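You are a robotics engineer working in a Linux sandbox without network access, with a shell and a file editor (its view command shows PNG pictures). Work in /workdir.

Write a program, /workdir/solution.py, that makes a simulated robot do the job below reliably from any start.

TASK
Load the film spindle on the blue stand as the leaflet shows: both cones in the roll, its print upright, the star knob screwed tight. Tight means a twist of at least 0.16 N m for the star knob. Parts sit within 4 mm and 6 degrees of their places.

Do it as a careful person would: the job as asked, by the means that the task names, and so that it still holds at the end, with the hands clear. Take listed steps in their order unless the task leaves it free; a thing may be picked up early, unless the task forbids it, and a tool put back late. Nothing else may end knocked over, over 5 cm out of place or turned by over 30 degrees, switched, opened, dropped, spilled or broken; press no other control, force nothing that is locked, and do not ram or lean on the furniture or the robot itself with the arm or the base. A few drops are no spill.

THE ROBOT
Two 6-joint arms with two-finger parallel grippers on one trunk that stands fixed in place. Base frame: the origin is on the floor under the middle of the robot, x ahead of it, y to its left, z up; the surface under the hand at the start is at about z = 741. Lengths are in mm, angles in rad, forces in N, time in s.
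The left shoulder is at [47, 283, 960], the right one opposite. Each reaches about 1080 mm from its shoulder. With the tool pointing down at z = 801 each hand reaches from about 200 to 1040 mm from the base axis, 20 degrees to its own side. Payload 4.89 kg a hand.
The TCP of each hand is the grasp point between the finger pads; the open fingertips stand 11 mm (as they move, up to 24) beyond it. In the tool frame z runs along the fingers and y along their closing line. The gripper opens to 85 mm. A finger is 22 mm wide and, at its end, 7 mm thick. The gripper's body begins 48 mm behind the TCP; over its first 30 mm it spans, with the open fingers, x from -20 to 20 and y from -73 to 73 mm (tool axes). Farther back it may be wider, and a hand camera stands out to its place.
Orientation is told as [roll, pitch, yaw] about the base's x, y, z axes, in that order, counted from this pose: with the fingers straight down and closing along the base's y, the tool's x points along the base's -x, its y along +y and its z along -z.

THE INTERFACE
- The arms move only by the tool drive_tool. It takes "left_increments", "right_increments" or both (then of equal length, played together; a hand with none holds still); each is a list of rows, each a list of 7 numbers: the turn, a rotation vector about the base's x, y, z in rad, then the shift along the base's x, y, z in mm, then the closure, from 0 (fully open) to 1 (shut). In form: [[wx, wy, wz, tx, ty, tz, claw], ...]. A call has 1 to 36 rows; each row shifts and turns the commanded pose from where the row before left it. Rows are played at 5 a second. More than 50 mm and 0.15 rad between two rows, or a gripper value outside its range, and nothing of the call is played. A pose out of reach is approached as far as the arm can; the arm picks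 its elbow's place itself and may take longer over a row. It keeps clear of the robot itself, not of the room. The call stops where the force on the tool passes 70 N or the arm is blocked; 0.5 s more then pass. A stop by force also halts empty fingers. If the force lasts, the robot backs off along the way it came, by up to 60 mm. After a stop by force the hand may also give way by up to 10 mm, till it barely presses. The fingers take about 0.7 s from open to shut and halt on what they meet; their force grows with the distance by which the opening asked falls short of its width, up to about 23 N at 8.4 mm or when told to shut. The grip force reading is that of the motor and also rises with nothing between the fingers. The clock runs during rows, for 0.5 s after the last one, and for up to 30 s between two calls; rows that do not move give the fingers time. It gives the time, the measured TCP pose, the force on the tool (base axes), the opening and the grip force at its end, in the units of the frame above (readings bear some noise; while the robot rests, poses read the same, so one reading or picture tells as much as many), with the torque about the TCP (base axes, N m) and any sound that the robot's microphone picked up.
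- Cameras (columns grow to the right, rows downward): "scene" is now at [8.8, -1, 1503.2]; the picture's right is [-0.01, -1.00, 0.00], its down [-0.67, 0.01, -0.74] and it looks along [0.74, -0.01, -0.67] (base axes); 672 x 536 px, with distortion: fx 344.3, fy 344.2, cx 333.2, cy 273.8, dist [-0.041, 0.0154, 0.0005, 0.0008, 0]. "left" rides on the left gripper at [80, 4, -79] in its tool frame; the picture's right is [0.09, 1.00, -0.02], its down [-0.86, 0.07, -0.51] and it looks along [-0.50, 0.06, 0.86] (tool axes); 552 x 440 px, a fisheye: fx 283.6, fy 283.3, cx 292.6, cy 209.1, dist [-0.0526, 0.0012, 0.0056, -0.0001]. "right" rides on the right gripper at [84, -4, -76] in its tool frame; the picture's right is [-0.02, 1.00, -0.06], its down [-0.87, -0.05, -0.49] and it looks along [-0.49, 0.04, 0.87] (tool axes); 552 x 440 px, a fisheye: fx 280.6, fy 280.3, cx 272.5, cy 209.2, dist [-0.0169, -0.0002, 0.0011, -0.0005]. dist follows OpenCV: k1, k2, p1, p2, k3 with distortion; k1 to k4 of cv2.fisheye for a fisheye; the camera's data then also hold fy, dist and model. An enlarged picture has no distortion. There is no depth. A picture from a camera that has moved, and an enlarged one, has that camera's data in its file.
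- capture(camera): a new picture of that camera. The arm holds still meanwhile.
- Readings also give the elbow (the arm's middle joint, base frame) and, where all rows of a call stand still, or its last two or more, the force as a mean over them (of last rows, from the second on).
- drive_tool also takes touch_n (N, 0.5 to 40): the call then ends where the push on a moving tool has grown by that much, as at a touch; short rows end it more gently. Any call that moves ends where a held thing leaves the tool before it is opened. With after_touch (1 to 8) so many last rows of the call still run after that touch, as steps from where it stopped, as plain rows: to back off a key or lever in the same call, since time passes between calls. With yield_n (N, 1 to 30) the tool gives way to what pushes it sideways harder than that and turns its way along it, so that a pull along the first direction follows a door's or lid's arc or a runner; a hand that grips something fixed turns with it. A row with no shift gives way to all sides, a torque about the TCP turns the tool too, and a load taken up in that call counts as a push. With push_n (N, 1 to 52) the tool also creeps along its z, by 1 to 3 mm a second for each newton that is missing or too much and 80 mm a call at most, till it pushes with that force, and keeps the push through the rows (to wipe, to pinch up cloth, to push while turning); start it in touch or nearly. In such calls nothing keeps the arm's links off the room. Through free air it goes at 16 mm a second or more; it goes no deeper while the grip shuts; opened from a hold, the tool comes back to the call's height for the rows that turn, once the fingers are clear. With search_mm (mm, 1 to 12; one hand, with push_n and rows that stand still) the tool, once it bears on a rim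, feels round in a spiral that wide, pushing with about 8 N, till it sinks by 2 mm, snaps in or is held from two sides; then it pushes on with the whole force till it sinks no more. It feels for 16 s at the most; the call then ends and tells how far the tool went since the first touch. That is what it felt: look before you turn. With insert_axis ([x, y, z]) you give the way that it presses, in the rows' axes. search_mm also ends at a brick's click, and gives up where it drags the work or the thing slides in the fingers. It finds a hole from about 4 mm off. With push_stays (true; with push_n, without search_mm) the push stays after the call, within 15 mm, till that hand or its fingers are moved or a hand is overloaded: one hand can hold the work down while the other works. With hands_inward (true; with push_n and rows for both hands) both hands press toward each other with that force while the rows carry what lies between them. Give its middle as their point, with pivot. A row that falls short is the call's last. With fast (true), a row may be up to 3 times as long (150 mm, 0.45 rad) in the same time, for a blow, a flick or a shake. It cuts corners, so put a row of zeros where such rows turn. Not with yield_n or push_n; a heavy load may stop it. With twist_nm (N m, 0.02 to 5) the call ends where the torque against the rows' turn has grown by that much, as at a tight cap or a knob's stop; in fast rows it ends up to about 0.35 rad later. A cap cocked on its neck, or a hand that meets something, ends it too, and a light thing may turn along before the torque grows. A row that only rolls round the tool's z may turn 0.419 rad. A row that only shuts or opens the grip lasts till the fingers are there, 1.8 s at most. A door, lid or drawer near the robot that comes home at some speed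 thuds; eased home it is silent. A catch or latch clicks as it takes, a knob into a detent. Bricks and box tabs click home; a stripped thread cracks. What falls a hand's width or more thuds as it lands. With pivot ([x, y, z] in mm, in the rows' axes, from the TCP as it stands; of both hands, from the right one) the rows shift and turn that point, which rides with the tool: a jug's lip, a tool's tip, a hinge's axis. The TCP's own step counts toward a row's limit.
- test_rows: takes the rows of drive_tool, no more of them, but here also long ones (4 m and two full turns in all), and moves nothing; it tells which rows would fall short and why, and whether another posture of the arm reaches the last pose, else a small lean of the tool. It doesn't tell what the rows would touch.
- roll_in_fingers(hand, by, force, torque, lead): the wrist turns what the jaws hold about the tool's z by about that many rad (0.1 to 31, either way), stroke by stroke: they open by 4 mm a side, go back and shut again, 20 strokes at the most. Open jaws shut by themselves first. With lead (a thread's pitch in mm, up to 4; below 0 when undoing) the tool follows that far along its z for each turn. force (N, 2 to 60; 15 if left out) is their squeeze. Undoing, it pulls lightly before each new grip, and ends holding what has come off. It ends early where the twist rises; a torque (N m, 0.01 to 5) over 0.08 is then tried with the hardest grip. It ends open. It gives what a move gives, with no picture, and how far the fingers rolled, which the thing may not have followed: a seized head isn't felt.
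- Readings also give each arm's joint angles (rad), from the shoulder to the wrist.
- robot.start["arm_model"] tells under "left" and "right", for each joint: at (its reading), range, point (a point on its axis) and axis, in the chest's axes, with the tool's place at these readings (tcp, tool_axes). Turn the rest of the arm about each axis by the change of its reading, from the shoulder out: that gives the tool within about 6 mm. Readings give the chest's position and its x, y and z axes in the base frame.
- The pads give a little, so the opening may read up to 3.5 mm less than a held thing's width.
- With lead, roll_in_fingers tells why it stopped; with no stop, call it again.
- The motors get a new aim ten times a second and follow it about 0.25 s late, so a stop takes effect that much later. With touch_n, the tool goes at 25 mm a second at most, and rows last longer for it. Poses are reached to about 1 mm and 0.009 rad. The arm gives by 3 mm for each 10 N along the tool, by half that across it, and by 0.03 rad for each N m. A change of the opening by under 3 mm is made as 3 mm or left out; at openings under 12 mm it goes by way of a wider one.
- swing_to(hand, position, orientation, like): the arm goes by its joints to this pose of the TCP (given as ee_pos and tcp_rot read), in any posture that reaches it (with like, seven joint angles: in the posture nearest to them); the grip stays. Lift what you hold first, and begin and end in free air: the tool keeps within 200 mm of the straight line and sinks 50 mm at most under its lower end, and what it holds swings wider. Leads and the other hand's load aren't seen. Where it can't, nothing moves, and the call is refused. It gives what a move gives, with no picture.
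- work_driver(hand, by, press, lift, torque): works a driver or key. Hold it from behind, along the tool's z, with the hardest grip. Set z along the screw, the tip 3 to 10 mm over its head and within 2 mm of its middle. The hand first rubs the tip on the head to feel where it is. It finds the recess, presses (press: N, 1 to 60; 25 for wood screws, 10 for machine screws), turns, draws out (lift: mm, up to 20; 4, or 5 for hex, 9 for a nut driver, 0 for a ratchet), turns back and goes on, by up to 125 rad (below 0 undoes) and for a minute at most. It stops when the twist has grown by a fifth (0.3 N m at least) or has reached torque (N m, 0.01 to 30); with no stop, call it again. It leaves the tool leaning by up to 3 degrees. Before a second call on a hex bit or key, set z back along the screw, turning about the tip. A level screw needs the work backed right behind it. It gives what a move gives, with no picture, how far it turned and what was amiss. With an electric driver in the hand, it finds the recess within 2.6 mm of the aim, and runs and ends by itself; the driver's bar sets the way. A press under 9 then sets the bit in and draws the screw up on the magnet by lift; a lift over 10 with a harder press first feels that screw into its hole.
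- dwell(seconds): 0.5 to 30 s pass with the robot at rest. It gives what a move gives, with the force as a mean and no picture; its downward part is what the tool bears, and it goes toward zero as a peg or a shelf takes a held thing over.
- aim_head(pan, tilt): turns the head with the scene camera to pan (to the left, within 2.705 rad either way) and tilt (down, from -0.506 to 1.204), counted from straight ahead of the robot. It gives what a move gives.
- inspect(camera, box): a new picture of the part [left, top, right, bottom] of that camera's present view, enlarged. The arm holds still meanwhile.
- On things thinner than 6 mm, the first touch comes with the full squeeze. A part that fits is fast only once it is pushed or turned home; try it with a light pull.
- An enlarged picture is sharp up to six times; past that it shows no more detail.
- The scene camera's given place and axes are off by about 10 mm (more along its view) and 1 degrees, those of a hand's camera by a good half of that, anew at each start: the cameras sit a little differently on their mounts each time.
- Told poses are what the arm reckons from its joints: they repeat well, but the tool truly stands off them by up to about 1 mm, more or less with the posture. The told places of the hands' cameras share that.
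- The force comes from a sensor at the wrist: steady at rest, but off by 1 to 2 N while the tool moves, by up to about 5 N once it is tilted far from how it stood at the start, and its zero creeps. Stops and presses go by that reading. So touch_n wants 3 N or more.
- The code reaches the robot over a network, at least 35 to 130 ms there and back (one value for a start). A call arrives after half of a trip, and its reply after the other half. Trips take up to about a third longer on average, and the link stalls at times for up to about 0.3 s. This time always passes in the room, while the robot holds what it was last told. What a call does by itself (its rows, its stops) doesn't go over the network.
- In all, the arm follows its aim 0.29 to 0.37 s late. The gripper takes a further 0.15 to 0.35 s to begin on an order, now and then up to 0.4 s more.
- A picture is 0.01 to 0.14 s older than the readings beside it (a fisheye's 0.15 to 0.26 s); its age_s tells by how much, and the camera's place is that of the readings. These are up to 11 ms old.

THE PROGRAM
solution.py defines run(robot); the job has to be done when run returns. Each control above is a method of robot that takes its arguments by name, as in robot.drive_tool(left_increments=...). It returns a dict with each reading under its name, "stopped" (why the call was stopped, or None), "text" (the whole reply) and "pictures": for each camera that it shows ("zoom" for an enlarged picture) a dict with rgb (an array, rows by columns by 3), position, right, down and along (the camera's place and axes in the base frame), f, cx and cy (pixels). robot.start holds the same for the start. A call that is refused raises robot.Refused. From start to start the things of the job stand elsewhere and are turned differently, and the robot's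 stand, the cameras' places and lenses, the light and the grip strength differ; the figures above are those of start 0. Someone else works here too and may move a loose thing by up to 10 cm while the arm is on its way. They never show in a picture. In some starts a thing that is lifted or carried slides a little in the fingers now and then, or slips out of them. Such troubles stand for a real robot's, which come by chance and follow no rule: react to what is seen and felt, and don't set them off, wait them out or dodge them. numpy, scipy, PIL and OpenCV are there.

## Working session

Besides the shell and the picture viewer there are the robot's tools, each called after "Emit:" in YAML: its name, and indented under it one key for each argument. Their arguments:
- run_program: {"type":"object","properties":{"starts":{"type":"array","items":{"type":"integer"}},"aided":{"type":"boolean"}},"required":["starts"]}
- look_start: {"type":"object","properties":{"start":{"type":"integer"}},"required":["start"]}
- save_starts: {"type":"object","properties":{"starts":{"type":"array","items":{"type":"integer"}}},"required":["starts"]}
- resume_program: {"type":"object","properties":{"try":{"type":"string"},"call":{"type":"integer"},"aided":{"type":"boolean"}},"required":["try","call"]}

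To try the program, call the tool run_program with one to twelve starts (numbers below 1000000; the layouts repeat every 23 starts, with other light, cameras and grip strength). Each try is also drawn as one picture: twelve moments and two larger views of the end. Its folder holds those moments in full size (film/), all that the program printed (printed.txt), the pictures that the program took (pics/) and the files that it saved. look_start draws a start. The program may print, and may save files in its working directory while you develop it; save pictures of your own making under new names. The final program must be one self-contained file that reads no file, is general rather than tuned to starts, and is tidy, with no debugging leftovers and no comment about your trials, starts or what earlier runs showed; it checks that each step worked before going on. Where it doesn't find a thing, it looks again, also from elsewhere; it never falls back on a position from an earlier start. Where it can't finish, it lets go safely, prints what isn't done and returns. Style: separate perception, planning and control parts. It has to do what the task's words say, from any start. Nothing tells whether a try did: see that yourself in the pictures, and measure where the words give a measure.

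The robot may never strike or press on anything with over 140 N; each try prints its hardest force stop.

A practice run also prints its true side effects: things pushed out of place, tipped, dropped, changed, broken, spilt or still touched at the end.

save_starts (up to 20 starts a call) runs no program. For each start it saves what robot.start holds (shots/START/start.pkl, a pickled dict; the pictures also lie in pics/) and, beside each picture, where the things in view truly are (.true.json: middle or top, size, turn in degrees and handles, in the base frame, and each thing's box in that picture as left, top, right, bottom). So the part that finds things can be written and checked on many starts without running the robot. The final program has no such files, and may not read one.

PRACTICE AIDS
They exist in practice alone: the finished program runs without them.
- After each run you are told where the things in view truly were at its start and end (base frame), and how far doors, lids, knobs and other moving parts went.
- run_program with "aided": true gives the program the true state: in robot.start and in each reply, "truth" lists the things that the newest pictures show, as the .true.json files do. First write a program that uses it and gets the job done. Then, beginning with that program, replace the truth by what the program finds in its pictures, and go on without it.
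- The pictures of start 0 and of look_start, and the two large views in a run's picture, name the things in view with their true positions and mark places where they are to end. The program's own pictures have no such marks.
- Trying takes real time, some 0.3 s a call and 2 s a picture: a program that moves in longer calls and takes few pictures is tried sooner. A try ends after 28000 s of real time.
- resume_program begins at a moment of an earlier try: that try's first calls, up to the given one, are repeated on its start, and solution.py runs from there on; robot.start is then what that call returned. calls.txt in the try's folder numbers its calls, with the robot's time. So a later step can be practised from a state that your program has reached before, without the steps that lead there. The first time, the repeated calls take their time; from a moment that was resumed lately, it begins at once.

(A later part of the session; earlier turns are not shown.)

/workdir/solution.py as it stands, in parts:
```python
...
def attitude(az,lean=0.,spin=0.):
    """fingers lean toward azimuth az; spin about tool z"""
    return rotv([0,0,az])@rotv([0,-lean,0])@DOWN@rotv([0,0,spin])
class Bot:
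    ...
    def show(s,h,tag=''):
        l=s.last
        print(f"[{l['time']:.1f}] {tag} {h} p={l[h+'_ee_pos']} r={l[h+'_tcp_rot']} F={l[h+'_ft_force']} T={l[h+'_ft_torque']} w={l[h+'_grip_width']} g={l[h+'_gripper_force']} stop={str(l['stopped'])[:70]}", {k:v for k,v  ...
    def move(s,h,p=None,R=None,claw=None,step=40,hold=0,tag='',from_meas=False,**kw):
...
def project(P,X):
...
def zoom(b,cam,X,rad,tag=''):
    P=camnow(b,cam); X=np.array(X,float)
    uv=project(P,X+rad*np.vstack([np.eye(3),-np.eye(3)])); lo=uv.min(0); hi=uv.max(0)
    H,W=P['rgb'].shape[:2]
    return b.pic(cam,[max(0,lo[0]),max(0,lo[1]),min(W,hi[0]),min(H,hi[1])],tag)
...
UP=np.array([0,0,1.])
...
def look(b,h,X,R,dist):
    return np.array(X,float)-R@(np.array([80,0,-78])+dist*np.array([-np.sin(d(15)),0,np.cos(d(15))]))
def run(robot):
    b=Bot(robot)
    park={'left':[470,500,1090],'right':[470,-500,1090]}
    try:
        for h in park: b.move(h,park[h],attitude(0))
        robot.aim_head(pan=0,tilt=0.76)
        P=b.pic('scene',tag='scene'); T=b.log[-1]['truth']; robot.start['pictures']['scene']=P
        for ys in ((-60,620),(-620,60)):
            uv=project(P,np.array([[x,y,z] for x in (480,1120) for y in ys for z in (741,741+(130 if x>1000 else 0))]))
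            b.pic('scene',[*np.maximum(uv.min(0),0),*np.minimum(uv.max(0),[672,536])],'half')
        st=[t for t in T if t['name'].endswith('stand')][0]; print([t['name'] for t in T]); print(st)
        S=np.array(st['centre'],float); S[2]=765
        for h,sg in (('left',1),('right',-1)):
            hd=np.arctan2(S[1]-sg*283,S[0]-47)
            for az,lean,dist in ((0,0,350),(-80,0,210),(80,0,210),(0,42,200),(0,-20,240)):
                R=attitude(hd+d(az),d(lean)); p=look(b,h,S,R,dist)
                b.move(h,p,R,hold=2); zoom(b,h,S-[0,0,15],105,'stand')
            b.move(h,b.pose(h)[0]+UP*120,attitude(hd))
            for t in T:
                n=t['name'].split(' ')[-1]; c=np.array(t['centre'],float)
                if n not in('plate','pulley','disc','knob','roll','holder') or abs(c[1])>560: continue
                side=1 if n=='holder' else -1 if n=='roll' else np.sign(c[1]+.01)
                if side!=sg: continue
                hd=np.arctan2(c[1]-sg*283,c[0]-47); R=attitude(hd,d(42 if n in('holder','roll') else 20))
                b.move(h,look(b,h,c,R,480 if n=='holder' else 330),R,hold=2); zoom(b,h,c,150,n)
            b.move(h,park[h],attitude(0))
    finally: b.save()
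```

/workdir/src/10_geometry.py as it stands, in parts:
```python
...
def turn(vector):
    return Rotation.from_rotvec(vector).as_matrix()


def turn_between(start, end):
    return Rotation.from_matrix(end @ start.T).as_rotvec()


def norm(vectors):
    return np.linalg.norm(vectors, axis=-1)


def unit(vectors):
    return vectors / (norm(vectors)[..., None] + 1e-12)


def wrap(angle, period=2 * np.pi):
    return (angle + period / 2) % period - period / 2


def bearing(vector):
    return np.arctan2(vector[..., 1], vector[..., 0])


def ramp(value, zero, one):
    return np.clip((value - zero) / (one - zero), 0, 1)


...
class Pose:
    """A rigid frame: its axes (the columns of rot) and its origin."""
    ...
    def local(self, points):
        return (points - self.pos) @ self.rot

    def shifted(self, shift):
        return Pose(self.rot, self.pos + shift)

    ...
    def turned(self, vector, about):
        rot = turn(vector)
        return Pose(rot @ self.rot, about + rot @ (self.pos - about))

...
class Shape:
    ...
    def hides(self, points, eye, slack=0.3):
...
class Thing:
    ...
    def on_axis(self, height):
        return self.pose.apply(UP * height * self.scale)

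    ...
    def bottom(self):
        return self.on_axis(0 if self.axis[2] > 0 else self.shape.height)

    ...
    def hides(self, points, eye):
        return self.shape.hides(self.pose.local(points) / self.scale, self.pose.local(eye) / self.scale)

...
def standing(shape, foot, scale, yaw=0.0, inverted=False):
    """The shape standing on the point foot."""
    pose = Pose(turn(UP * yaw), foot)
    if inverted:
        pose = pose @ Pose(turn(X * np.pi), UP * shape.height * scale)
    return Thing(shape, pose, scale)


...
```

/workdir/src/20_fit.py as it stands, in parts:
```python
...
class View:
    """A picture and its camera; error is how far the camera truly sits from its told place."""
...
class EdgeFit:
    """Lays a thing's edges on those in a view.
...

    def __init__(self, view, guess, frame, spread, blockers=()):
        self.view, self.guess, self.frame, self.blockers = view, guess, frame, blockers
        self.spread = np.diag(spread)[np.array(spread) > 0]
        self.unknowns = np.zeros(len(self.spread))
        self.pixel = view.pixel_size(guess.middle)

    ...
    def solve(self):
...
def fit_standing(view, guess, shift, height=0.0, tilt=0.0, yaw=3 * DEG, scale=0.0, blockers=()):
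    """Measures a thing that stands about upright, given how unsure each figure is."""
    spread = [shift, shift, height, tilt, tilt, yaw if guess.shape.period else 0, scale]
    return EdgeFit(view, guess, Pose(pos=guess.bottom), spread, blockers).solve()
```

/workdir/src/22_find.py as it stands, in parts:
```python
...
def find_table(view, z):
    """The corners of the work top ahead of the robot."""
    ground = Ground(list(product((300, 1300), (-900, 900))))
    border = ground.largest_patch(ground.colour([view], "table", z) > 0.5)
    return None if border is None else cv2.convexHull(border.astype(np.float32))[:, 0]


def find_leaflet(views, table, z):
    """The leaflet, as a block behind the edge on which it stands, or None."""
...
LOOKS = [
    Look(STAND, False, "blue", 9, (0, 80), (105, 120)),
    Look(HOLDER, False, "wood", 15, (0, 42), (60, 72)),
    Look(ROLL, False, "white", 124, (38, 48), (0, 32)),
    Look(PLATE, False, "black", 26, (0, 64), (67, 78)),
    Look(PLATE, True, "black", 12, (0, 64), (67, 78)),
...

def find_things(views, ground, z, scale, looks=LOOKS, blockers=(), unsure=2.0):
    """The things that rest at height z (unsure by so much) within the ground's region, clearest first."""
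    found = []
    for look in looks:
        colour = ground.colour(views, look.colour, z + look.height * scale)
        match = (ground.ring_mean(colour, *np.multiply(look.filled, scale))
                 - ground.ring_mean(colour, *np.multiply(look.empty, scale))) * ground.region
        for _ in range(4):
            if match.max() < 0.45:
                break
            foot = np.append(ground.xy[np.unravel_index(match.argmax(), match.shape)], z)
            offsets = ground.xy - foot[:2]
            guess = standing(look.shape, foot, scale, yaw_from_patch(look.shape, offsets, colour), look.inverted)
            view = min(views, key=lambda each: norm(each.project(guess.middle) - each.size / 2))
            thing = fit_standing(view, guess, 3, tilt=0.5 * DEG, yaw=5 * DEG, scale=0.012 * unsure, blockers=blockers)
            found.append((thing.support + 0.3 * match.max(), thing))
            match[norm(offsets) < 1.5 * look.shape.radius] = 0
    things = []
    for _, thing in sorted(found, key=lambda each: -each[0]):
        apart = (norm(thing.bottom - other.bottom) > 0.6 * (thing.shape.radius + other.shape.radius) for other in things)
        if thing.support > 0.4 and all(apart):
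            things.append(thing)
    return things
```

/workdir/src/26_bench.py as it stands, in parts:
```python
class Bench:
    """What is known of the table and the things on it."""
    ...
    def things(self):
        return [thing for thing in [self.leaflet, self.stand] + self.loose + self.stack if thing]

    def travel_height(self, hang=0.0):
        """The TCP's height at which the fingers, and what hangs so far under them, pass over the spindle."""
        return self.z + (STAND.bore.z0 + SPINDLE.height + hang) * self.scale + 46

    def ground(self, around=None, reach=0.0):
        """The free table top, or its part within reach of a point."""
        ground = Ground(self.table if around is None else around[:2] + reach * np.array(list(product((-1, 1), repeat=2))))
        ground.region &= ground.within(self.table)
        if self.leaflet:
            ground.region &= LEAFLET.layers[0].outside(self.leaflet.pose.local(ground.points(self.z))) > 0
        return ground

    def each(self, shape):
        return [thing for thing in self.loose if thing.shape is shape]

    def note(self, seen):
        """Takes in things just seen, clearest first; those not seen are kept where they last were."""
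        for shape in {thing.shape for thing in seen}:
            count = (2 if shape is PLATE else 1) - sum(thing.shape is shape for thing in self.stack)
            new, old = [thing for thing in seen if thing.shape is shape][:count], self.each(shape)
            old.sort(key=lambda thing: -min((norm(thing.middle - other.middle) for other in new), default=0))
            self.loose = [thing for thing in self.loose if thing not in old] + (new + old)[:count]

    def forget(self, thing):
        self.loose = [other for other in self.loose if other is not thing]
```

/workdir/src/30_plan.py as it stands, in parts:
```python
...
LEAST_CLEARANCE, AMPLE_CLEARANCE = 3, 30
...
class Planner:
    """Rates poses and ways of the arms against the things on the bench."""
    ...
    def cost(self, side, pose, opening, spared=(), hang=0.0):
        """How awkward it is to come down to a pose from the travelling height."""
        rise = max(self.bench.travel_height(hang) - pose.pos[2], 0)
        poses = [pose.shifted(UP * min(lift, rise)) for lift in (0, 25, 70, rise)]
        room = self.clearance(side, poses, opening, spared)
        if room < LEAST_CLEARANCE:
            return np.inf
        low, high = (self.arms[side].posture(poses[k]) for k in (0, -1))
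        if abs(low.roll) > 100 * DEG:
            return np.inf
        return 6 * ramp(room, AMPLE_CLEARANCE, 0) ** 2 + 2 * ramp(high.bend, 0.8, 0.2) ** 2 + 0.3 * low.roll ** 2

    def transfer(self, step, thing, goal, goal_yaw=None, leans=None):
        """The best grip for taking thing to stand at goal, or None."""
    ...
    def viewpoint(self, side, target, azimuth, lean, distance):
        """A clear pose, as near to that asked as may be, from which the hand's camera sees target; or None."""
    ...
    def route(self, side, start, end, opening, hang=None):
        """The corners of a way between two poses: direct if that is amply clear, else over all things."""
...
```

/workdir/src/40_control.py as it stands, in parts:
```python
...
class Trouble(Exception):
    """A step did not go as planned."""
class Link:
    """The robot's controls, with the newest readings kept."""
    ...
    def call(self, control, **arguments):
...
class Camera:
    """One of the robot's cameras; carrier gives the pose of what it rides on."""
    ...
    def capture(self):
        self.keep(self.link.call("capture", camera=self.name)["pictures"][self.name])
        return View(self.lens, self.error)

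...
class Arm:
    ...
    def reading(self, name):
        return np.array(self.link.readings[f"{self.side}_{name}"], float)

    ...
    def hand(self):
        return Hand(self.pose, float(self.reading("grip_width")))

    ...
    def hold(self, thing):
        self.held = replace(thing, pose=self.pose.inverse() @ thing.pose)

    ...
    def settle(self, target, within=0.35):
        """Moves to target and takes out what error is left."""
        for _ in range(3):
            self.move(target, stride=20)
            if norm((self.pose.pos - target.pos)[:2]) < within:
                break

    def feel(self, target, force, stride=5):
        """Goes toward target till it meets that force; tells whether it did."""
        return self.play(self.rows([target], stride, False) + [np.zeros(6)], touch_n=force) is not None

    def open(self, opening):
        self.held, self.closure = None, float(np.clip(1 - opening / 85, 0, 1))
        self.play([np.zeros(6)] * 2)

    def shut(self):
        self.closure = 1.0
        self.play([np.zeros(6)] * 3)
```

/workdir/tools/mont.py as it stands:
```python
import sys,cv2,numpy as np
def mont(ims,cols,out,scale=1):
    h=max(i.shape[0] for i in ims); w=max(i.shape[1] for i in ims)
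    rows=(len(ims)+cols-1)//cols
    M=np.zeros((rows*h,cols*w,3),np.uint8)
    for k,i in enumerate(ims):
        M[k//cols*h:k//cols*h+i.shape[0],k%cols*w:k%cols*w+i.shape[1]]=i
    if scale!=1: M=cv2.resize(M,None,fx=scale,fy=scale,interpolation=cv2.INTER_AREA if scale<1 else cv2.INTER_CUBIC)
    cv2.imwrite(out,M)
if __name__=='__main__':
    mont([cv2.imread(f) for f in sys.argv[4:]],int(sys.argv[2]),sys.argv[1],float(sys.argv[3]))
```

```bash
cd /workdir && python3 - <<'X'
p='/workdir/src/22_find.py'; s=open(p).read()
s=s.replace('''            view = min(views, key=lambda each: norm(each.project(guess.middle) - each.size / 2))
            thing = fit_standing(view, guess, 3, tilt=0.5 * DEG, yaw=5 * DEG, scale=0.012 * unsure, blockers=blockers)
''','''            thing = fit_standing(best_view(views, guess), guess, 3, tilt=0.5 * DEG, yaw=5 * DEG, scale=0.03, blockers=blockers)
''').replace(", blockers=(), unsure=2.0):",", blockers=()):").replace(" (unsure by so much)","")
s=s.replace('''            things.append(thing)
    return things
''','''            things.append(thing)
    spindles = [fit_spindle(best_view(views, thing), thing, blockers) for thing in things if thing.shape is HOLDER]
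    return things + [spindle for spindle in spindles if spindle.support > 0.25]
''')
s=s.replace('''def find_things(''','''def best_view(views, thing):
    return min(views, key=lambda view: norm(view.project(thing.middle) - view.size / 2))


def fit_spindle(view, holder, blockers=()):
    """The spindle as it stands in its holder, the foot square with it."""
    guess = standing(SPINDLE, holder.on_axis(HOLDER.height - SPINDLE.layers[0].z1), holder.scale, holder.yaw)
    return fit_standing(view, guess, 0.5, tilt=0.5 * DEG, yaw=0, blockers=[holder, *blockers])


def find_things(''')
open(p,'w').write(s)
X
cat > src/50_job.py <<'X'


class Job:
    """Runs the leaflet's steps, checking each."""
    TRIES = 6
    # Azimuth, lean and distance of the views by which a hand's camera is calibrated on the stand.
    CALIBRATION_VIEWS = [(0, 0, 340), (-75, 0, 215), (0, 42, 200), (75, 0, 215), (0, -15, 230)]
    # Offsets (ahead, aside, turn) for further tries when a part does not go on at once.
    NUDGES = [(0, 0, 0), (0, 0, 0), (1, 0, 1), (-1, 0, -1), (0, 1, -1), (0, -1, 1), (-1, 0, 1), (1, 0, -1),
              (0, 0, 2), (0, 0, -2), (2, 0, 0), (-2, 0, 0)]

    def __init__(self, robot):
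        self.link, self.bench = Link(robot), Bench()
        self.arms = {side: Arm(self.link, side) for side in ("left", "right")}
        self.head = Camera(self.link, "scene")
        self.planner = Planner(robot.start, self.bench)
        self.stands = {}  # the stand as each arm measures it

    # ---- moving about

    def travel(self, arm, pose):
        hang = max(arm.pose.pos[2] - 24 - arm.load.bottom[2], 0) if arm.held else None
        arm.move(*self.planner.route(arm.side, arm.pose, pose, arm.hand.opening, hang))

    def park(self, but=None):
        """Takes the arms to their sides, out of each other's way and of the head's view."""
        for arm in self.arms.values():
            rest = Pose(attitude(0), (470, 500 if arm.side == "left" else -500, self.bench.travel_height(80)))
            if arm is not but and norm(arm.pose.pos - rest.pos) > 40:
                self.travel(arm, rest)

    def face(self, arm, target, azimuth, lean, distance):
        """Brings the hand's camera to bear on target; tells whether it could."""
        heading = self.planner.arms[arm.side].heading(target)
        pose = self.planner.viewpoint(arm.side, target, heading + azimuth, lean, distance)
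        if pose:
            self.park(but=arm)
            self.travel(arm, pose)
        return pose is not None

    # ---- looking about

    def table_views(self):
        """Two enlarged views from the head that cover the work top."""
        self.park()
        (near, right), (far, left) = self.bench.table.min(0), self.bench.table.max(0)
        middle, z = (left + right) / 2, self.bench.z
        return [self.head.zoom([(near, edge, z), (near, inner, z), (far, middle, z)])
                for edge, inner in ((left, middle - 50), (right, middle + 50))]

    def overlook(self):
        """Finds the table, the leaflet, the stand and the loose things from the head."""
        bench = self.bench
        self.park()
        for pan in (0.0, 0.3, -0.3):
            self.link.call("aim_head", pan=pan, tilt=0.76)
            self.link.call("dwell", seconds=0.5)
            bench.table = find_table(self.head.capture(), bench.z)
            if bench.table is not None:
                views = self.table_views()
                bench.leaflet = find_leaflet(views, bench.table, bench.z)
                seen = find_things(views, bench.ground(), bench.z, bench.scale)
                bench.note([thing for thing in seen if thing.shape is not STAND])
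                bench.stand = next((thing for thing in seen if thing.shape is STAND), None)
                if bench.stand:
                    return views
        raise Trouble("the blue stand is nowhere to be seen")

    def calibrate_hand(self, arm):
        stand, sightings = self.bench.stand, []
        for azimuth, lean, distance in self.CALIBRATION_VIEWS:
            if not self.face(arm, stand.middle, azimuth * DEG, lean * DEG, distance):
                continue
            view = arm.camera.zoom(stand.middle, 110 if sightings else 150)
            blockers = [arm.hand] + self.bench.loose
            for rough in find_things([view], self.bench.ground(stand.bottom, 250), stand.bottom[2], stand.scale,
                                     LOOKS[:1], blockers)[:1]:
                yaw = stand.yaw + wrap(rough.yaw - stand.yaw, STAND.period)
                seen = fit_standing(view, standing(STAND, rough.bottom, rough.scale, yaw), 2, 3, DEG, blockers=blockers)
                sightings.append((view, seen))
                arm.camera.error, stand = calibrate(sightings, stand)
        if len(sightings) < 3:
            raise Trouble(f"the {arm.side} hand's camera could not measure the stand")
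        self.stands[arm.side] = self.bench.stand = stand
        self.bench.z, self.bench.scale = stand.bottom[2], stand.scale

    def prepare(self):
        """Finds the things, and puts all three cameras right by the stand."""
        views, rough = self.overlook(), self.bench.stand
        for arm in self.arms.values():
            self.calibrate_hand(arm)
        camera, stand = views[0].told, self.bench.stand
        self.head.error = Pose(pos=camera.local(stand.middle) - camera.local(rough.middle) * stand.scale / rough.scale)
        views = [View(view.picture, self.head.error) for view in views]
        self.bench.leaflet = find_leaflet(views, self.bench.table, self.bench.z)

    def survey(self):
        """Brings the places of the loose things up to date."""
        self.take_in(self.table_views(), self.bench.ground())

    def take_in(self, views, ground, shape=None, hand=None):
        """Notes the loose things, or those of one shape, that the views show; gives them."""
        bench = self.bench
        shapes = {shape} if shape else {HOLDER} | {step.shape for step in STEPS[len(bench.stack):]}
        looks = [look for look in LOOKS if look.shape in shapes or (look.shape is HOLDER and SPINDLE in shapes)]
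        seen = find_things(views, ground, bench.z, bench.scale, looks, bench.stack + ([hand] if hand else []))
        eye = views[0].camera.pos
        seen = [thing for thing in seen if not any(part.hides(thing.middle[None], eye)[0] for part in bench.stack[1:])]
        bench.note(seen)
        return [thing for thing in seen if thing in bench.loose and shape in (None, thing.shape)]

    def search(self, shape):
        """Looks over the table with the hands' cameras for what the head cannot see."""
        bench = self.bench
        behind = [thing.bottom + 110 * unit(thing.bottom * (1, 1, 0)) for thing in bench.each(ROLL) + [bench.stand]]
        spots = behind + [np.array([x, y, bench.z]) for y in (-400, -130, 130, 400) for x in (650, 950)]
        for spot in spots:
            for arm in sorted(self.arms.values(), key=lambda each: norm(self.planner.arms[each.side].base - spot)):
                if self.face(arm, spot, 0, 5 * DEG, 400):
                    if self.take_in([arm.camera.zoom(spot, 230)], bench.ground(spot, 330), shape, arm.hand):
                        return
                    if not any(spot is each for each in behind):
                        break
        raise Trouble(f"the {shape.name} is nowhere to be seen")

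    def locate(self, step):
        self.survey()
        if not self.bench.each(step.shape):
            self.search(step.shape)
        return max(self.bench.each(step.shape), key=lambda thing: (thing.axis[2] < 0) == step.inverted)

    # ---- taking a part

    def take(self, step, thing, grip):
        """Looks at the thing from above and from close by, then grips it."""
        arm, bench = self.arms[grip.side], self.bench
        if self.face(arm, thing.bottom, 0, 15 * DEG, 400):
            bench.forget(thing)
            view = arm.camera.zoom([thing.bottom, thing.top], 130)
            seen = self.take_in([view], bench.ground(thing.bottom, 220), thing.shape, arm.hand)
            thing = next((other for other in seen if norm(other.bottom - thing.bottom) < 25
                          and other.axis @ thing.axis > 0), None)
            if not thing:
                raise Trouble(f"the {step.name} is no longer where it was")

        def grasp(part):
            lobes = wrap(part.yaw - grip.azimuth, KNOB.period) if part.shape is KNOB else 0
            return step.grasp(part.bottom, part.scale, grip.azimuth + lobes, grip.lean, grip.wall)

        back = turn(UP * grip.azimuth) @ X * -30 * grip.lean / FULL_LEAN
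        self.travel(arm, grasp(thing).shifted(back + 45 * UP))
        guess = bench.each(HOLDER)[0] if thing.shape is SPINDLE else thing
        view = arm.camera.zoom([guess.bottom, guess.top], guess.shape.radius + 20)
        guess = standing(guess.shape, (*guess.bottom[:2], self.stands[arm.side].bottom[2]), bench.scale, guess.yaw,
                         guess.axis[2] < 0)
        close = fit_standing(view, guess, 2, 0.5, 0.3 * DEG, scale=0.005, blockers=[arm.hand])
        if close.support < 0.4:
            raise Trouble(f"the {step.name} is no longer where it was")
        close = fit_spindle(view, close, [arm.hand]) if thing.shape is SPINDLE else close
        arm.open(step.opening)
        arm.move(grasp(close).shifted(30 * UP))
        if arm.feel(grasp(close), 4):
            if arm.pose.pos[2] > grasp(close).pos[2] + 3:
                raise Trouble(f"the fingers met something on their way down to the {step.name}")
            arm.move(arm.pose.shifted(UP))
        arm.shut()
        bench.forget(thing)
        if abs(arm.hand.opening - step.width * close.scale) > 4:
            raise Trouble(f"the fingers did not get the {step.name}")
        closing = arm.pose.rot[:, 1]
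        arm.hold(replace(close, pose=close.pose.shifted(closing * ((arm.pose.pos - grasp(close).pos) @ closing))))
        return arm

    def measure_load(self, arm, step):
        """Measures how the part lies in the fingers; gives the view."""
        load = arm.load
        far_end = load.bottom - 25 * UP if load.shape in (SPINDLE, KNOB) else load.top
        view = arm.camera.zoom([load.on_axis(20) if load.shape in (SPINDLE, KNOB) else load.bottom, far_end],
                               load.shape.radius + 14)
        closing = arm.pose.rot[:, 1]
        ahead = unit(np.cross(closing, load.axis))
        frame = Pose(np.column_stack([ahead, np.cross(load.axis, ahead), load.axis]),
                     load.bottom + unit(load.top - load.bottom) * (step.tips + 8))
        fits = []
        for doubt in (1, 3):
            spread = [2 * doubt, 1, 2 * doubt, DEG, (1.5 if step.tips > 50 else 4) * doubt * DEG,
                      3 * DEG if load.shape.period else 0, 0]
            fits.append(EdgeFit(view, load, frame, spread, [arm.hand]).solve())
        best = fits[1] if fits[1].support > fits[0].support + 0.05 else fits[0]
        if best.support > 0.3:
            arm.hold(best)
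        return view

    # ---- fitting a part

    def measure_axis(self, arm, view):
        """Where the socket or the spindle's tip is, from the view of the held part where that shows it."""
        stand = self.stands[arm.side]
        guide = {SPINDLE: stand, KNOB: self.seated(STEPS[-2], arm)}.get(arm.held.shape)
        if guide:
            seen = fit_standing(view, guide, 1.5, 1, 0.3 * DEG, 0.5 * DEG, blockers=[arm.hand, arm.load] + self.bench.stack[:1])
            if seen.support > 0.4:
                return seen.top[:2]
        return stand.top[:2]

    def seated(self, step, arm):
        """The step's part as it should stand once fitted."""
        stand = self.stands[arm.side]
        return standing(step.shape, stand.on_axis(step.seat), stand.scale, stand.yaw, step.inverted)

    def aligned(self, arm, foot, twist=0.0):
        """The tool's pose that holds the part upright on foot, the spindle square with its socket."""
        load = arm.load
        pose = arm.pose.turned(np.cross(unit(load.top - load.bottom), UP), load.bottom)
        if load.shape is SPINDLE:
            pose = pose.turned(UP * (wrap(self.stands[arm.side].yaw - load.yaw, SPINDLE.period) + twist), load.bottom)
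        return pose.shifted(foot - load.bottom)

    def start_on(self, arm, step, grip):
        """Carries the part over the stand and starts it into the socket or onto the spindle."""
        stand, load = self.stands[arm.side], arm.load
        mouth = stand.top if step.shape is SPINDLE else self.seated(STEPS[0], arm).top
        depth, play = {SPINDLE: (7, 0.7), KNOB: (3, 1.3)}.get(step.shape, (26, 3))
        hover = arm.pose.turned(UP * wrap(grip.goal_azimuth - grip.azimuth), load.bottom)
        self.travel(arm, hover.shifted(mouth + 18 * UP - load.bottom))
        for ahead, aside, twist in self.NUDGES:
            nudge = turn(UP * grip.goal_azimuth) @ (ahead, aside, 0) * play
            for _ in range(3):
                foot = np.append(self.measure_axis(arm, self.measure_load(arm, step)), mouth[2] + 7)
                before, hover = arm.pose, self.aligned(arm, foot + nudge, 3 * DEG * twist)
                arm.settle(hover, play / 2.5)
                if norm((hover.pos - before.pos)[:2]) < 4:
                    break
            if not arm.feel(hover.shifted(-UP * (7 + depth)), 3.5, stride=min(play * 1.5, 3)):
                return
            arm.move(hover)
        raise Trouble(f"the {step.name} does not go on")

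    def slide_home(self, arm, step):
        seat = self.seated(step, arm).bottom[2]
        for force in (6, 8, 10, 12):
            arm.feel(arm.pose.shifted(UP * (seat - 4 - arm.load.bottom[2])), force)
            if arm.load.bottom[2] < seat + 1.5:
                return
            arm.move(arm.pose.shifted(3 * UP))
            self.measure_load(arm, step)
            arm.move(self.aligned(arm, np.append(self.stands[arm.side].top[:2], arm.load.bottom[2])))
        arm.feel(arm.pose.shifted(-8 * UP), 5)

    def let_go(self, arm):
        """Opens the fingers and draws the hand up from what they held."""
        arm.open(min(arm.hand.opening + 16, 85))
        arm.move(arm.pose.shifted(35 * UP), stride=20)

    def measure_fitted(self, arm, step):
        """The step's part on the spindle as the hand's camera now sees it, or None."""
        seat = self.seated(step, arm)
        ends = [seat.bottom, seat.on_axis(60) if step.shape is SPINDLE else seat.top + 8 * UP]
        view = arm.camera.zoom(ends, step.shape.radius + 15)
        blockers = [arm.hand, self.stands[arm.side]] + self.bench.stack
        yaws = (0, 15, 30, 45) if step.shape is KNOB else (0,)
        guesses = [replace(seat, pose=seat.pose.turned(UP * yaw * DEG, seat.bottom).shifted(UP * lift))
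                   for yaw, lift in product(yaws, (0, 7))]
        best = max((fit_standing(view, guess, 1.2, 2.5, 1.2 * DEG, 6 * DEG, blockers=blockers) for guess in guesses),
                   key=lambda thing: thing.support)
        return best if best.support > 0.35 else None

    def check_fitted(self, arm, step):
        """Looks whether the step's part sits in its place."""
        seat = self.seated(step, arm)
        for azimuth in (0, 40 * DEG):
            self.face(arm, seat.on_axis(30) if step.shape is SPINDLE else seat.middle, azimuth, 35 * DEG,
                      150 + 1.5 * step.shape.radius)
            part = self.measure_fitted(arm, step)
            if part and norm(part.bottom - seat.bottom) < 3 and norm(part.axis - seat.axis) < 3 * DEG:
                return True
        return False

    # ---- screwing the knob down

    def twist(self, arm, angle, row, **guards):
        """Turns the tool clockwise about its own axis, following the thread if it holds the knob."""
        count = int(np.ceil(abs(angle) / row))
        axis, lead = arm.pose.rot[:, 2], THREAD_PITCH / (2 * np.pi) if arm.held else 0.0
        return arm.play([np.concatenate([axis, axis * lead]) * angle / count] * count + [np.zeros(6)] * 2, **guards)

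    def roll_of(self, arm):
        return wrap(bearing(-arm.pose.rot[:, 0]) - self.planner.arms[arm.side].heading(arm.pose.pos))

    def regrip_knob(self, arm, step):
        """Winds the open hand back and takes the knob anew; gives the wrist's idle torque."""
        arm.open(step.opening)
        self.twist(arm, self.roll_of(arm) - 130 * DEG, 0.4)
        knob = self.measure_fitted(arm, step)
        if not knob:
            raise Trouble("the star knob is not on the spindle")
        azimuth = bearing(-arm.pose.rot[:, 0])
        foot = np.append(self.stands[arm.side].top[:2], knob.bottom[2])
        arm.settle(step.grasp(foot, knob.scale, azimuth + wrap(knob.yaw - azimuth, KNOB.period), 0.0), 0.6)
        idle = arm.reading("ft_torque")[2]
        arm.shut()
        if abs(arm.hand.opening - step.width * knob.scale) > 4:
            raise Trouble("the fingers did not get the star knob")
        arm.hold(knob)
        return idle

    def screw_down(self, arm, step):
        arm.feel(arm.pose.shifted(-6 * UP), 3.5, stride=1)
        idle = arm.reading("ft_torque")[2]
        for _ in range(14):
            if self.twist(arm, self.roll_of(arm) + 165 * DEG, 0.2, twist_nm=0.11):
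                for _ in range(12):
                    if abs(arm.reading("ft_torque")[2] - idle) >= TIGHT_TWIST:
                        return
                    self.twist(arm, 0.025, 0.025)
            idle = self.regrip_knob(arm, step)
        raise Trouble("the star knob does not get tight")

    # ---- the steps

    def attempt(self, step):
        thing, stand = self.locate(step), self.bench.stand
        goal = stand.on_axis(step.seat)
        grip = self.planner.transfer(step, thing, goal, stand.yaw if step.shape is SPINDLE else None)
        if not grip:
            raise Trouble(f"no arm can bring the {step.name} to the stand")
        arm = self.take(step, thing, grip)
        self.start_on(arm, step, grip)
        if step.shape is KNOB:
            self.screw_down(arm, step)
        else:
            self.slide_home(arm, step)
        self.let_go(arm)
        arm.open(85)
        if not self.check_fitted(arm, step):
            raise Trouble(f"the {step.name} does not sit in its place")
        self.bench.stack.append(self.seated(step, arm))

    def free_hands(self):
        for arm in self.arms.values():
            if arm.closure > 0:
                self.let_go(arm)
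                arm.open(85)

    def fit(self, step):
        for _ in range(self.TRIES):
            try:
                return self.attempt(step)
            except Trouble as trouble:
                print(f"Trying again: {trouble}.")
                self.free_hands()
        raise Trouble(f"the {step.name} could not be fitted")


THREAD_PITCH, TIGHT_TWIST = 1.5, 0.24


def run(robot):
    job = Job(robot)
    try:
        job.prepare()
        for step in STEPS:
            job.fit(step)
        print("Done: the spindle is loaded and the star knob is tight.")
    except Trouble as trouble:
        print(f"Stopped: {trouble}. Not done: {', '.join(step.name for step in STEPS[len(job.bench.stack):])}.")
    job.park()
X
cat > dev/hooks.py <<'X'


# ======== development hooks (not part of the final program)
import pickle as _pk, traceback as _tb, sys as _sys
np.set_printoptions(precision=1,suppress=True,linewidth=250)
_LOG=[]; _TR=open('trace.txt','w'); _S={'t':0,'job':None,'truth':None}
def _say(*a): print(f"[{_S['t']:.0f}]",*a,file=_TR,flush=True)
def _where():
    f=_sys._getframe(2); n=[]
    while f:
        if f.f_code.co_qualname.startswith('Job.') and '<' not in f.f_code.co_qualname: n.append(f.f_code.co_name)
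        f=f.f_back
    return '<'.join(n[:2])
_call=Link.call
def _c(self,control,**a):
    r=_call(self,control,**a); _S['t']=r.get('time',_S['t'])
    if r.get('truth'): _S['truth']=r['truth']
    if control in('capture','inspect'):
        P=list(r['pictures'].values())[0]; P['id']=len(_LOG)
        _LOG.append(dict(cam=a['camera'],tag=_where(),t=_S['t'],pic={**P,'rgb':cv2.imencode('.png',P['rgb'])[1]},truth=r.get('truth'),fits=[],
            state={k:v for k,v in self.readings.items() if k not in('pictures','text','arm_model','truth')}))
        _S['truth']=r.get('truth')
    elif control=='drive_tool':
        h=list(a)[0].split('_')[0]; g={k:v for k,v in a.items() if 'incr' not in k}
        _say('  mv',_where(),h[0],len(list(a.values())[0]),g or '','p',r[h+'_ee_pos'],'r',r[h+'_tcp_rot'],'F',r[h+'_ft_force'],'Tz',r[h+'_ft_torque'][2],'w',r[h+'_grip_width'],(r['stopped'] or '')[:34],r.get('heard') or '')
    return r
Link.call=_c
def _enc(t): return ('hand',t.pose.rot,t.pose.pos,t.opening) if isinstance(t,Hand) else (t.shape.name,t.pose.rot,t.pose.pos,t.scale,t.support)
_solve=EdgeFit.solve
def _s(self):
    r=_solve(self); i=self.view.picture.get('id')
    if i is not None:
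        _LOG[i]['fits'].append(dict(guess=_enc(self.guess),fit=_enc(r),cam=(self.view.camera.rot,self.view.camera.pos),frame=(self.frame.rot,self.frame.pos),spread=self.spread.sum(0),blockers=[_enc(b) for b in self.blockers]))
        if _LOG[i]['cam']!='scene':
            tr=[t for t in _LOG[i]['truth'] or [] if t['name'].split()[-1]==r.shape.name.split()[-1]]
            tr=min(tr,key=lambda t:norm(r.middle-t['centre'])) if tr else None
            _say('  fit',i,_where(),r.shape.name,f'sup {r.support:.2f} sc {r.scale:.3f}','at',r.bottom,'d',r.bottom-self.guess.bottom,'tilt',r.axis[:2]/DEG,f'yaw {r.yaw/DEG:.1f}' if r.shape.period else '',
                 *(('| err',r.middle-tr['centre'],'tilt',tr['tilt'],f"dyaw {wrap(r.yaw-tr['yaw']*DEG,r.shape.period)/DEG:.1f}" if r.shape.period else '') if tr else ()))
    return r
EdgeFit.solve=_s
_cal=calibrate
def calibrate(s,g):
    e,st=_cal(s,g); _say('CAL',len(s),e.pos,turn_between(np.eye(3),e.rot)/DEG*10,st.bottom,f'{st.yaw/DEG:.1f} {st.scale:.4f}'); return e,st
_tf=Planner.transfer
def _t(self,step,thing,*a,**k):
    g=_tf(self,step,thing,*a,**k); _say('PLAN',step.name,thing.bottom,g and [x if isinstance(x,(str,int)) else round(x/DEG) for x in g]); return g
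Planner.transfer=_t
_ti=Trouble.__init__
def _tin(self,m): _ti(self,m); _say('TROUBLE',m)
Trouble.__init__=_tin
_run=run
def run(robot):
    try: _run(robot)
    finally: _pk.dump(_LOG,open('log.pkl','wb')); _say('END')
X
cat > build.sh <<'X'
#!/bin/bash
cd /workdir; cat src/*.py "$@" > solution.py; python3 -m py_compile solution.py && wc -l solution.py
X
chmod +x build.sh; cat > dev/t5.py <<'X'
from lib import *
for f in sorted(glob.glob('runs/01[45]_*/log.pkl')):
    L=pickle.load(open(f,'rb')); V=[View(l['pic']) for l in L]; n=f.split('start')[1].split('/')[0]
    st=pickle.load(open(f'shots/{n}/start.pkl','rb'))
    b=Bench(); b.table=find_table(V[0],741); b.leaflet=find_leaflet(V[1:],b.table,741)
    T=find_things(V[1:],b.ground(),741,1.0); b.note([t for t in T if t.shape is not STAND]); b.stand=[t for t in T if t.shape is STAND][0]
    P=Planner(st,b); out=[]; t0=time.time()
    for s in STEPS:
        c=[t for t in b.each(s.shape) if (t.axis[2]<0)==s.inverted]
        if c:
            g=P.transfer(s,c[0],b.stand.on_axis(s.seat),b.stand.yaw if s.shape is SPINDLE else None); b.forget(c[0])
            out.append('NONE' if not g else f'{g.side[0]}{g.azimuth/DEG:.0f}>{g.goal_azimuth/DEG:.0f}/{g.lean/DEG:.0f}')
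        else: out.append('MISSING')
        b.stack.append(standing(s.shape,b.stand.on_axis(s.seat),1,0,s.inverted))
    print(n,b.stand.bottom[:2].round(),[round(t.support,2) for t in T if t.shape is SPINDLE],*out,round(time.time()-t0,1))
X
python3 dev/t5.py
```

```text
0 [ 799. -116.] [0.55] l-15>-16/42 l-30>-30/42 r30>15/42 r0>0/42 r0>15/0 r30>15/0 r4>15/0 1.4
1 [856.  10.] [0.61] l-30>5/42 l-15>-15/42 r30>30/42 r15>15/42 r0>15/20 l0>-15/20 l-23>-15/0 1.2
14 [ 774. -145.] [0.61] r30>12/42 l-75>-45/42 r30>15/42 r0>15/42 r-15>0/0 r75>30/20 r16>15/0 1.2
18 [780.  16.] [0.63] l-15>-22/42 l0>-15/42 l0>-15/42 r15>15/42 r0>15/0 l-15>-15/0 r26>30/0 1.4
19 [763.  52.] [0.6] l0>-26/42 r30>30/42 r30>30/42 r15>15/42 r15>15/0 r15>15/0 r-13>15/0 1.5
2 [739.  64.] [0.54] r30>43/42 r30>30/42 l0>-15/42 l-15>-15/42 r15>15/0 l-15>-15/0 l-1>-15/0 1.7
3 [756. -59.] [0.6] r15>18/42 l-45>-30/42 l0>-15/42 l-30>-30/42 r0>15/0 l0>-15/0 l-32>-30/0 1.5
4 [846. -12.] [0.53] l0>-17/42 l-15>-15/42 l0>-15/42 r15>15/42 r0>15/20 l-15>-15/20 r-15>0/0 1.4
5 [773. 184.] [0.51] l0>-18/42 MISSING l0>0/42 l-15>-15/42 r15>30/20 l-75>-30/20 l-46>-30/0 1.1
8 [777. 124.] [0.49] l15>-30/42 r-15>15/42 l15>0/42 r30>30/42 l-30>-15/20 l0>-15/0 l-34>-15/0 1.4
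10 [815. 135.] [0.62] l0>-13/42 r30>30/42 l15>0/42 l-15>-15/42 r15>30/20 l-15>-15/0 l-33>-15/0 1.4
11 [805. 115.] [0.52] l-15>8/42 l0>0/42 l15>0/42 r15>15/42 r0>15/20 l-30>-15/0 l-41>-30/0 1.4
12 [819.  -2.] [0.65] l-15>1/42 l-15>-15/42 l0>-15/42 r15>15/42 r15>15/0 r45>30/42 r23>15/0 1.5
13 [708.  76.] [0.6] l0>-23/42 l0>-15/42 r45>30/42 r15>15/42 r0>15/0 r15>30/0 r24>30/0 1.5
15 [708. -11.] [0.56] l-30>2/42 l-15>-15/42 l0>-15/42 r15>15/42 r0>15/0 l-15>-15/0 l-26>-30/0 1.6
17 [790. -29.] [0.63] l-15>-25/42 l-15>-15/42 l0>-15/42 r0>15/42 r0>15/0 r15>15/0 r44>30/0 1.5
7 [832. -56.] [0.61] l-15>-14/42 r45>30/42 l-15>-15/42 r15>15/42 r0>15/0 l-15>-15/20 r10>15/0 1.2
9 [854. -55.] [0.68] r45>-4/42 l-30>-30/42 l0>-15/42 r15>15/42 r0>15/20 l15>-15/20 r12>15/0 1.3
```

```bash
cd /workdir && python3 - <<'X'
p='src/30_plan.py'; s=open(p).read()
s=s.replace('''        return 6 * ramp(room, AMPLE_CLEARANCE, 0) ** 2 + 2 * ramp(high.bend, 0.8, 0.2) ** 2 + 0.3 * low.roll ** 2''','''        return (6 * ramp(room, AMPLE_CLEARANCE, 0) ** 2 + 2 * ramp(high.bend, 0.8, 0.2) ** 2
                + 0.3 * low.roll ** 2 + 0.2 * self.arms[side].heading(pose.pos) ** 2)''')
open(p,'w').write(s)
X
./build.sh dev/hooks.py
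```

```text
1338 solution.py
```

Emit:
run_program:
  starts: [13]
  aided: true

```text
start 13: the program ran to its end; ended at 420 s after 206 calls; force stops 0; side effects: none; picture: runs/016_start13/film.png
truly, at the start (base frame, mm): spindle middle [934.0, 165.0, 849.0], turned -101.0 degrees; brass pulley middle [761.0, 233.0, 745.0], turned -120.0 degrees; side plate middle [675.0, 352.0, 757.0], turned -165.0 degrees; printed film roll middle [922.0, -125.0, 800.0], turned 146.0 degrees; side plate middle [694.0, -323.0, 757.0], turned -96.0 degrees; red brake disc middle [800.0, -124.0, 743.0], turned 178.0 degrees; star knob middle [695.0, -126.0, 749.0], turned -96.0 degrees; loading stand middle [707.0, 67.0, 752.0], turned -120.0 degrees
truly, at the end (base frame, mm): spindle middle [705.0, 74.0, 851.0], turned -120.0 degrees; brass pulley middle [707.0, 68.0, 777.0], turned -133.0 degrees; side plate middle [707.0, 70.0, 801.0], turned -177.0 degrees; printed film roll middle [705.0, 74.0, 857.0], turned 153.0 degrees; side plate middle [694.0, -323.0, 757.0], turned -96.0 degrees; red brake disc middle [800.0, -124.0, 743.0], turned 178.0 degrees; star knob middle [695.0, -126.0, 749.0], turned -96.0 degrees
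Trying again: the film roll does not sit in its place.
Trying again: the right arm did not get where it should (it fell short).
Trying again: the right arm did not get where it should (it fell short).
Trying again: the right arm did not get where it should (it fell short).
Trying again: the right arm did not get where it should (it fell short).
Trying again: the right arm did not get where it should (it fell short).
Stopped: the film roll could not be fitted. Not done: film roll, upper plate, red disc, star knob.
```

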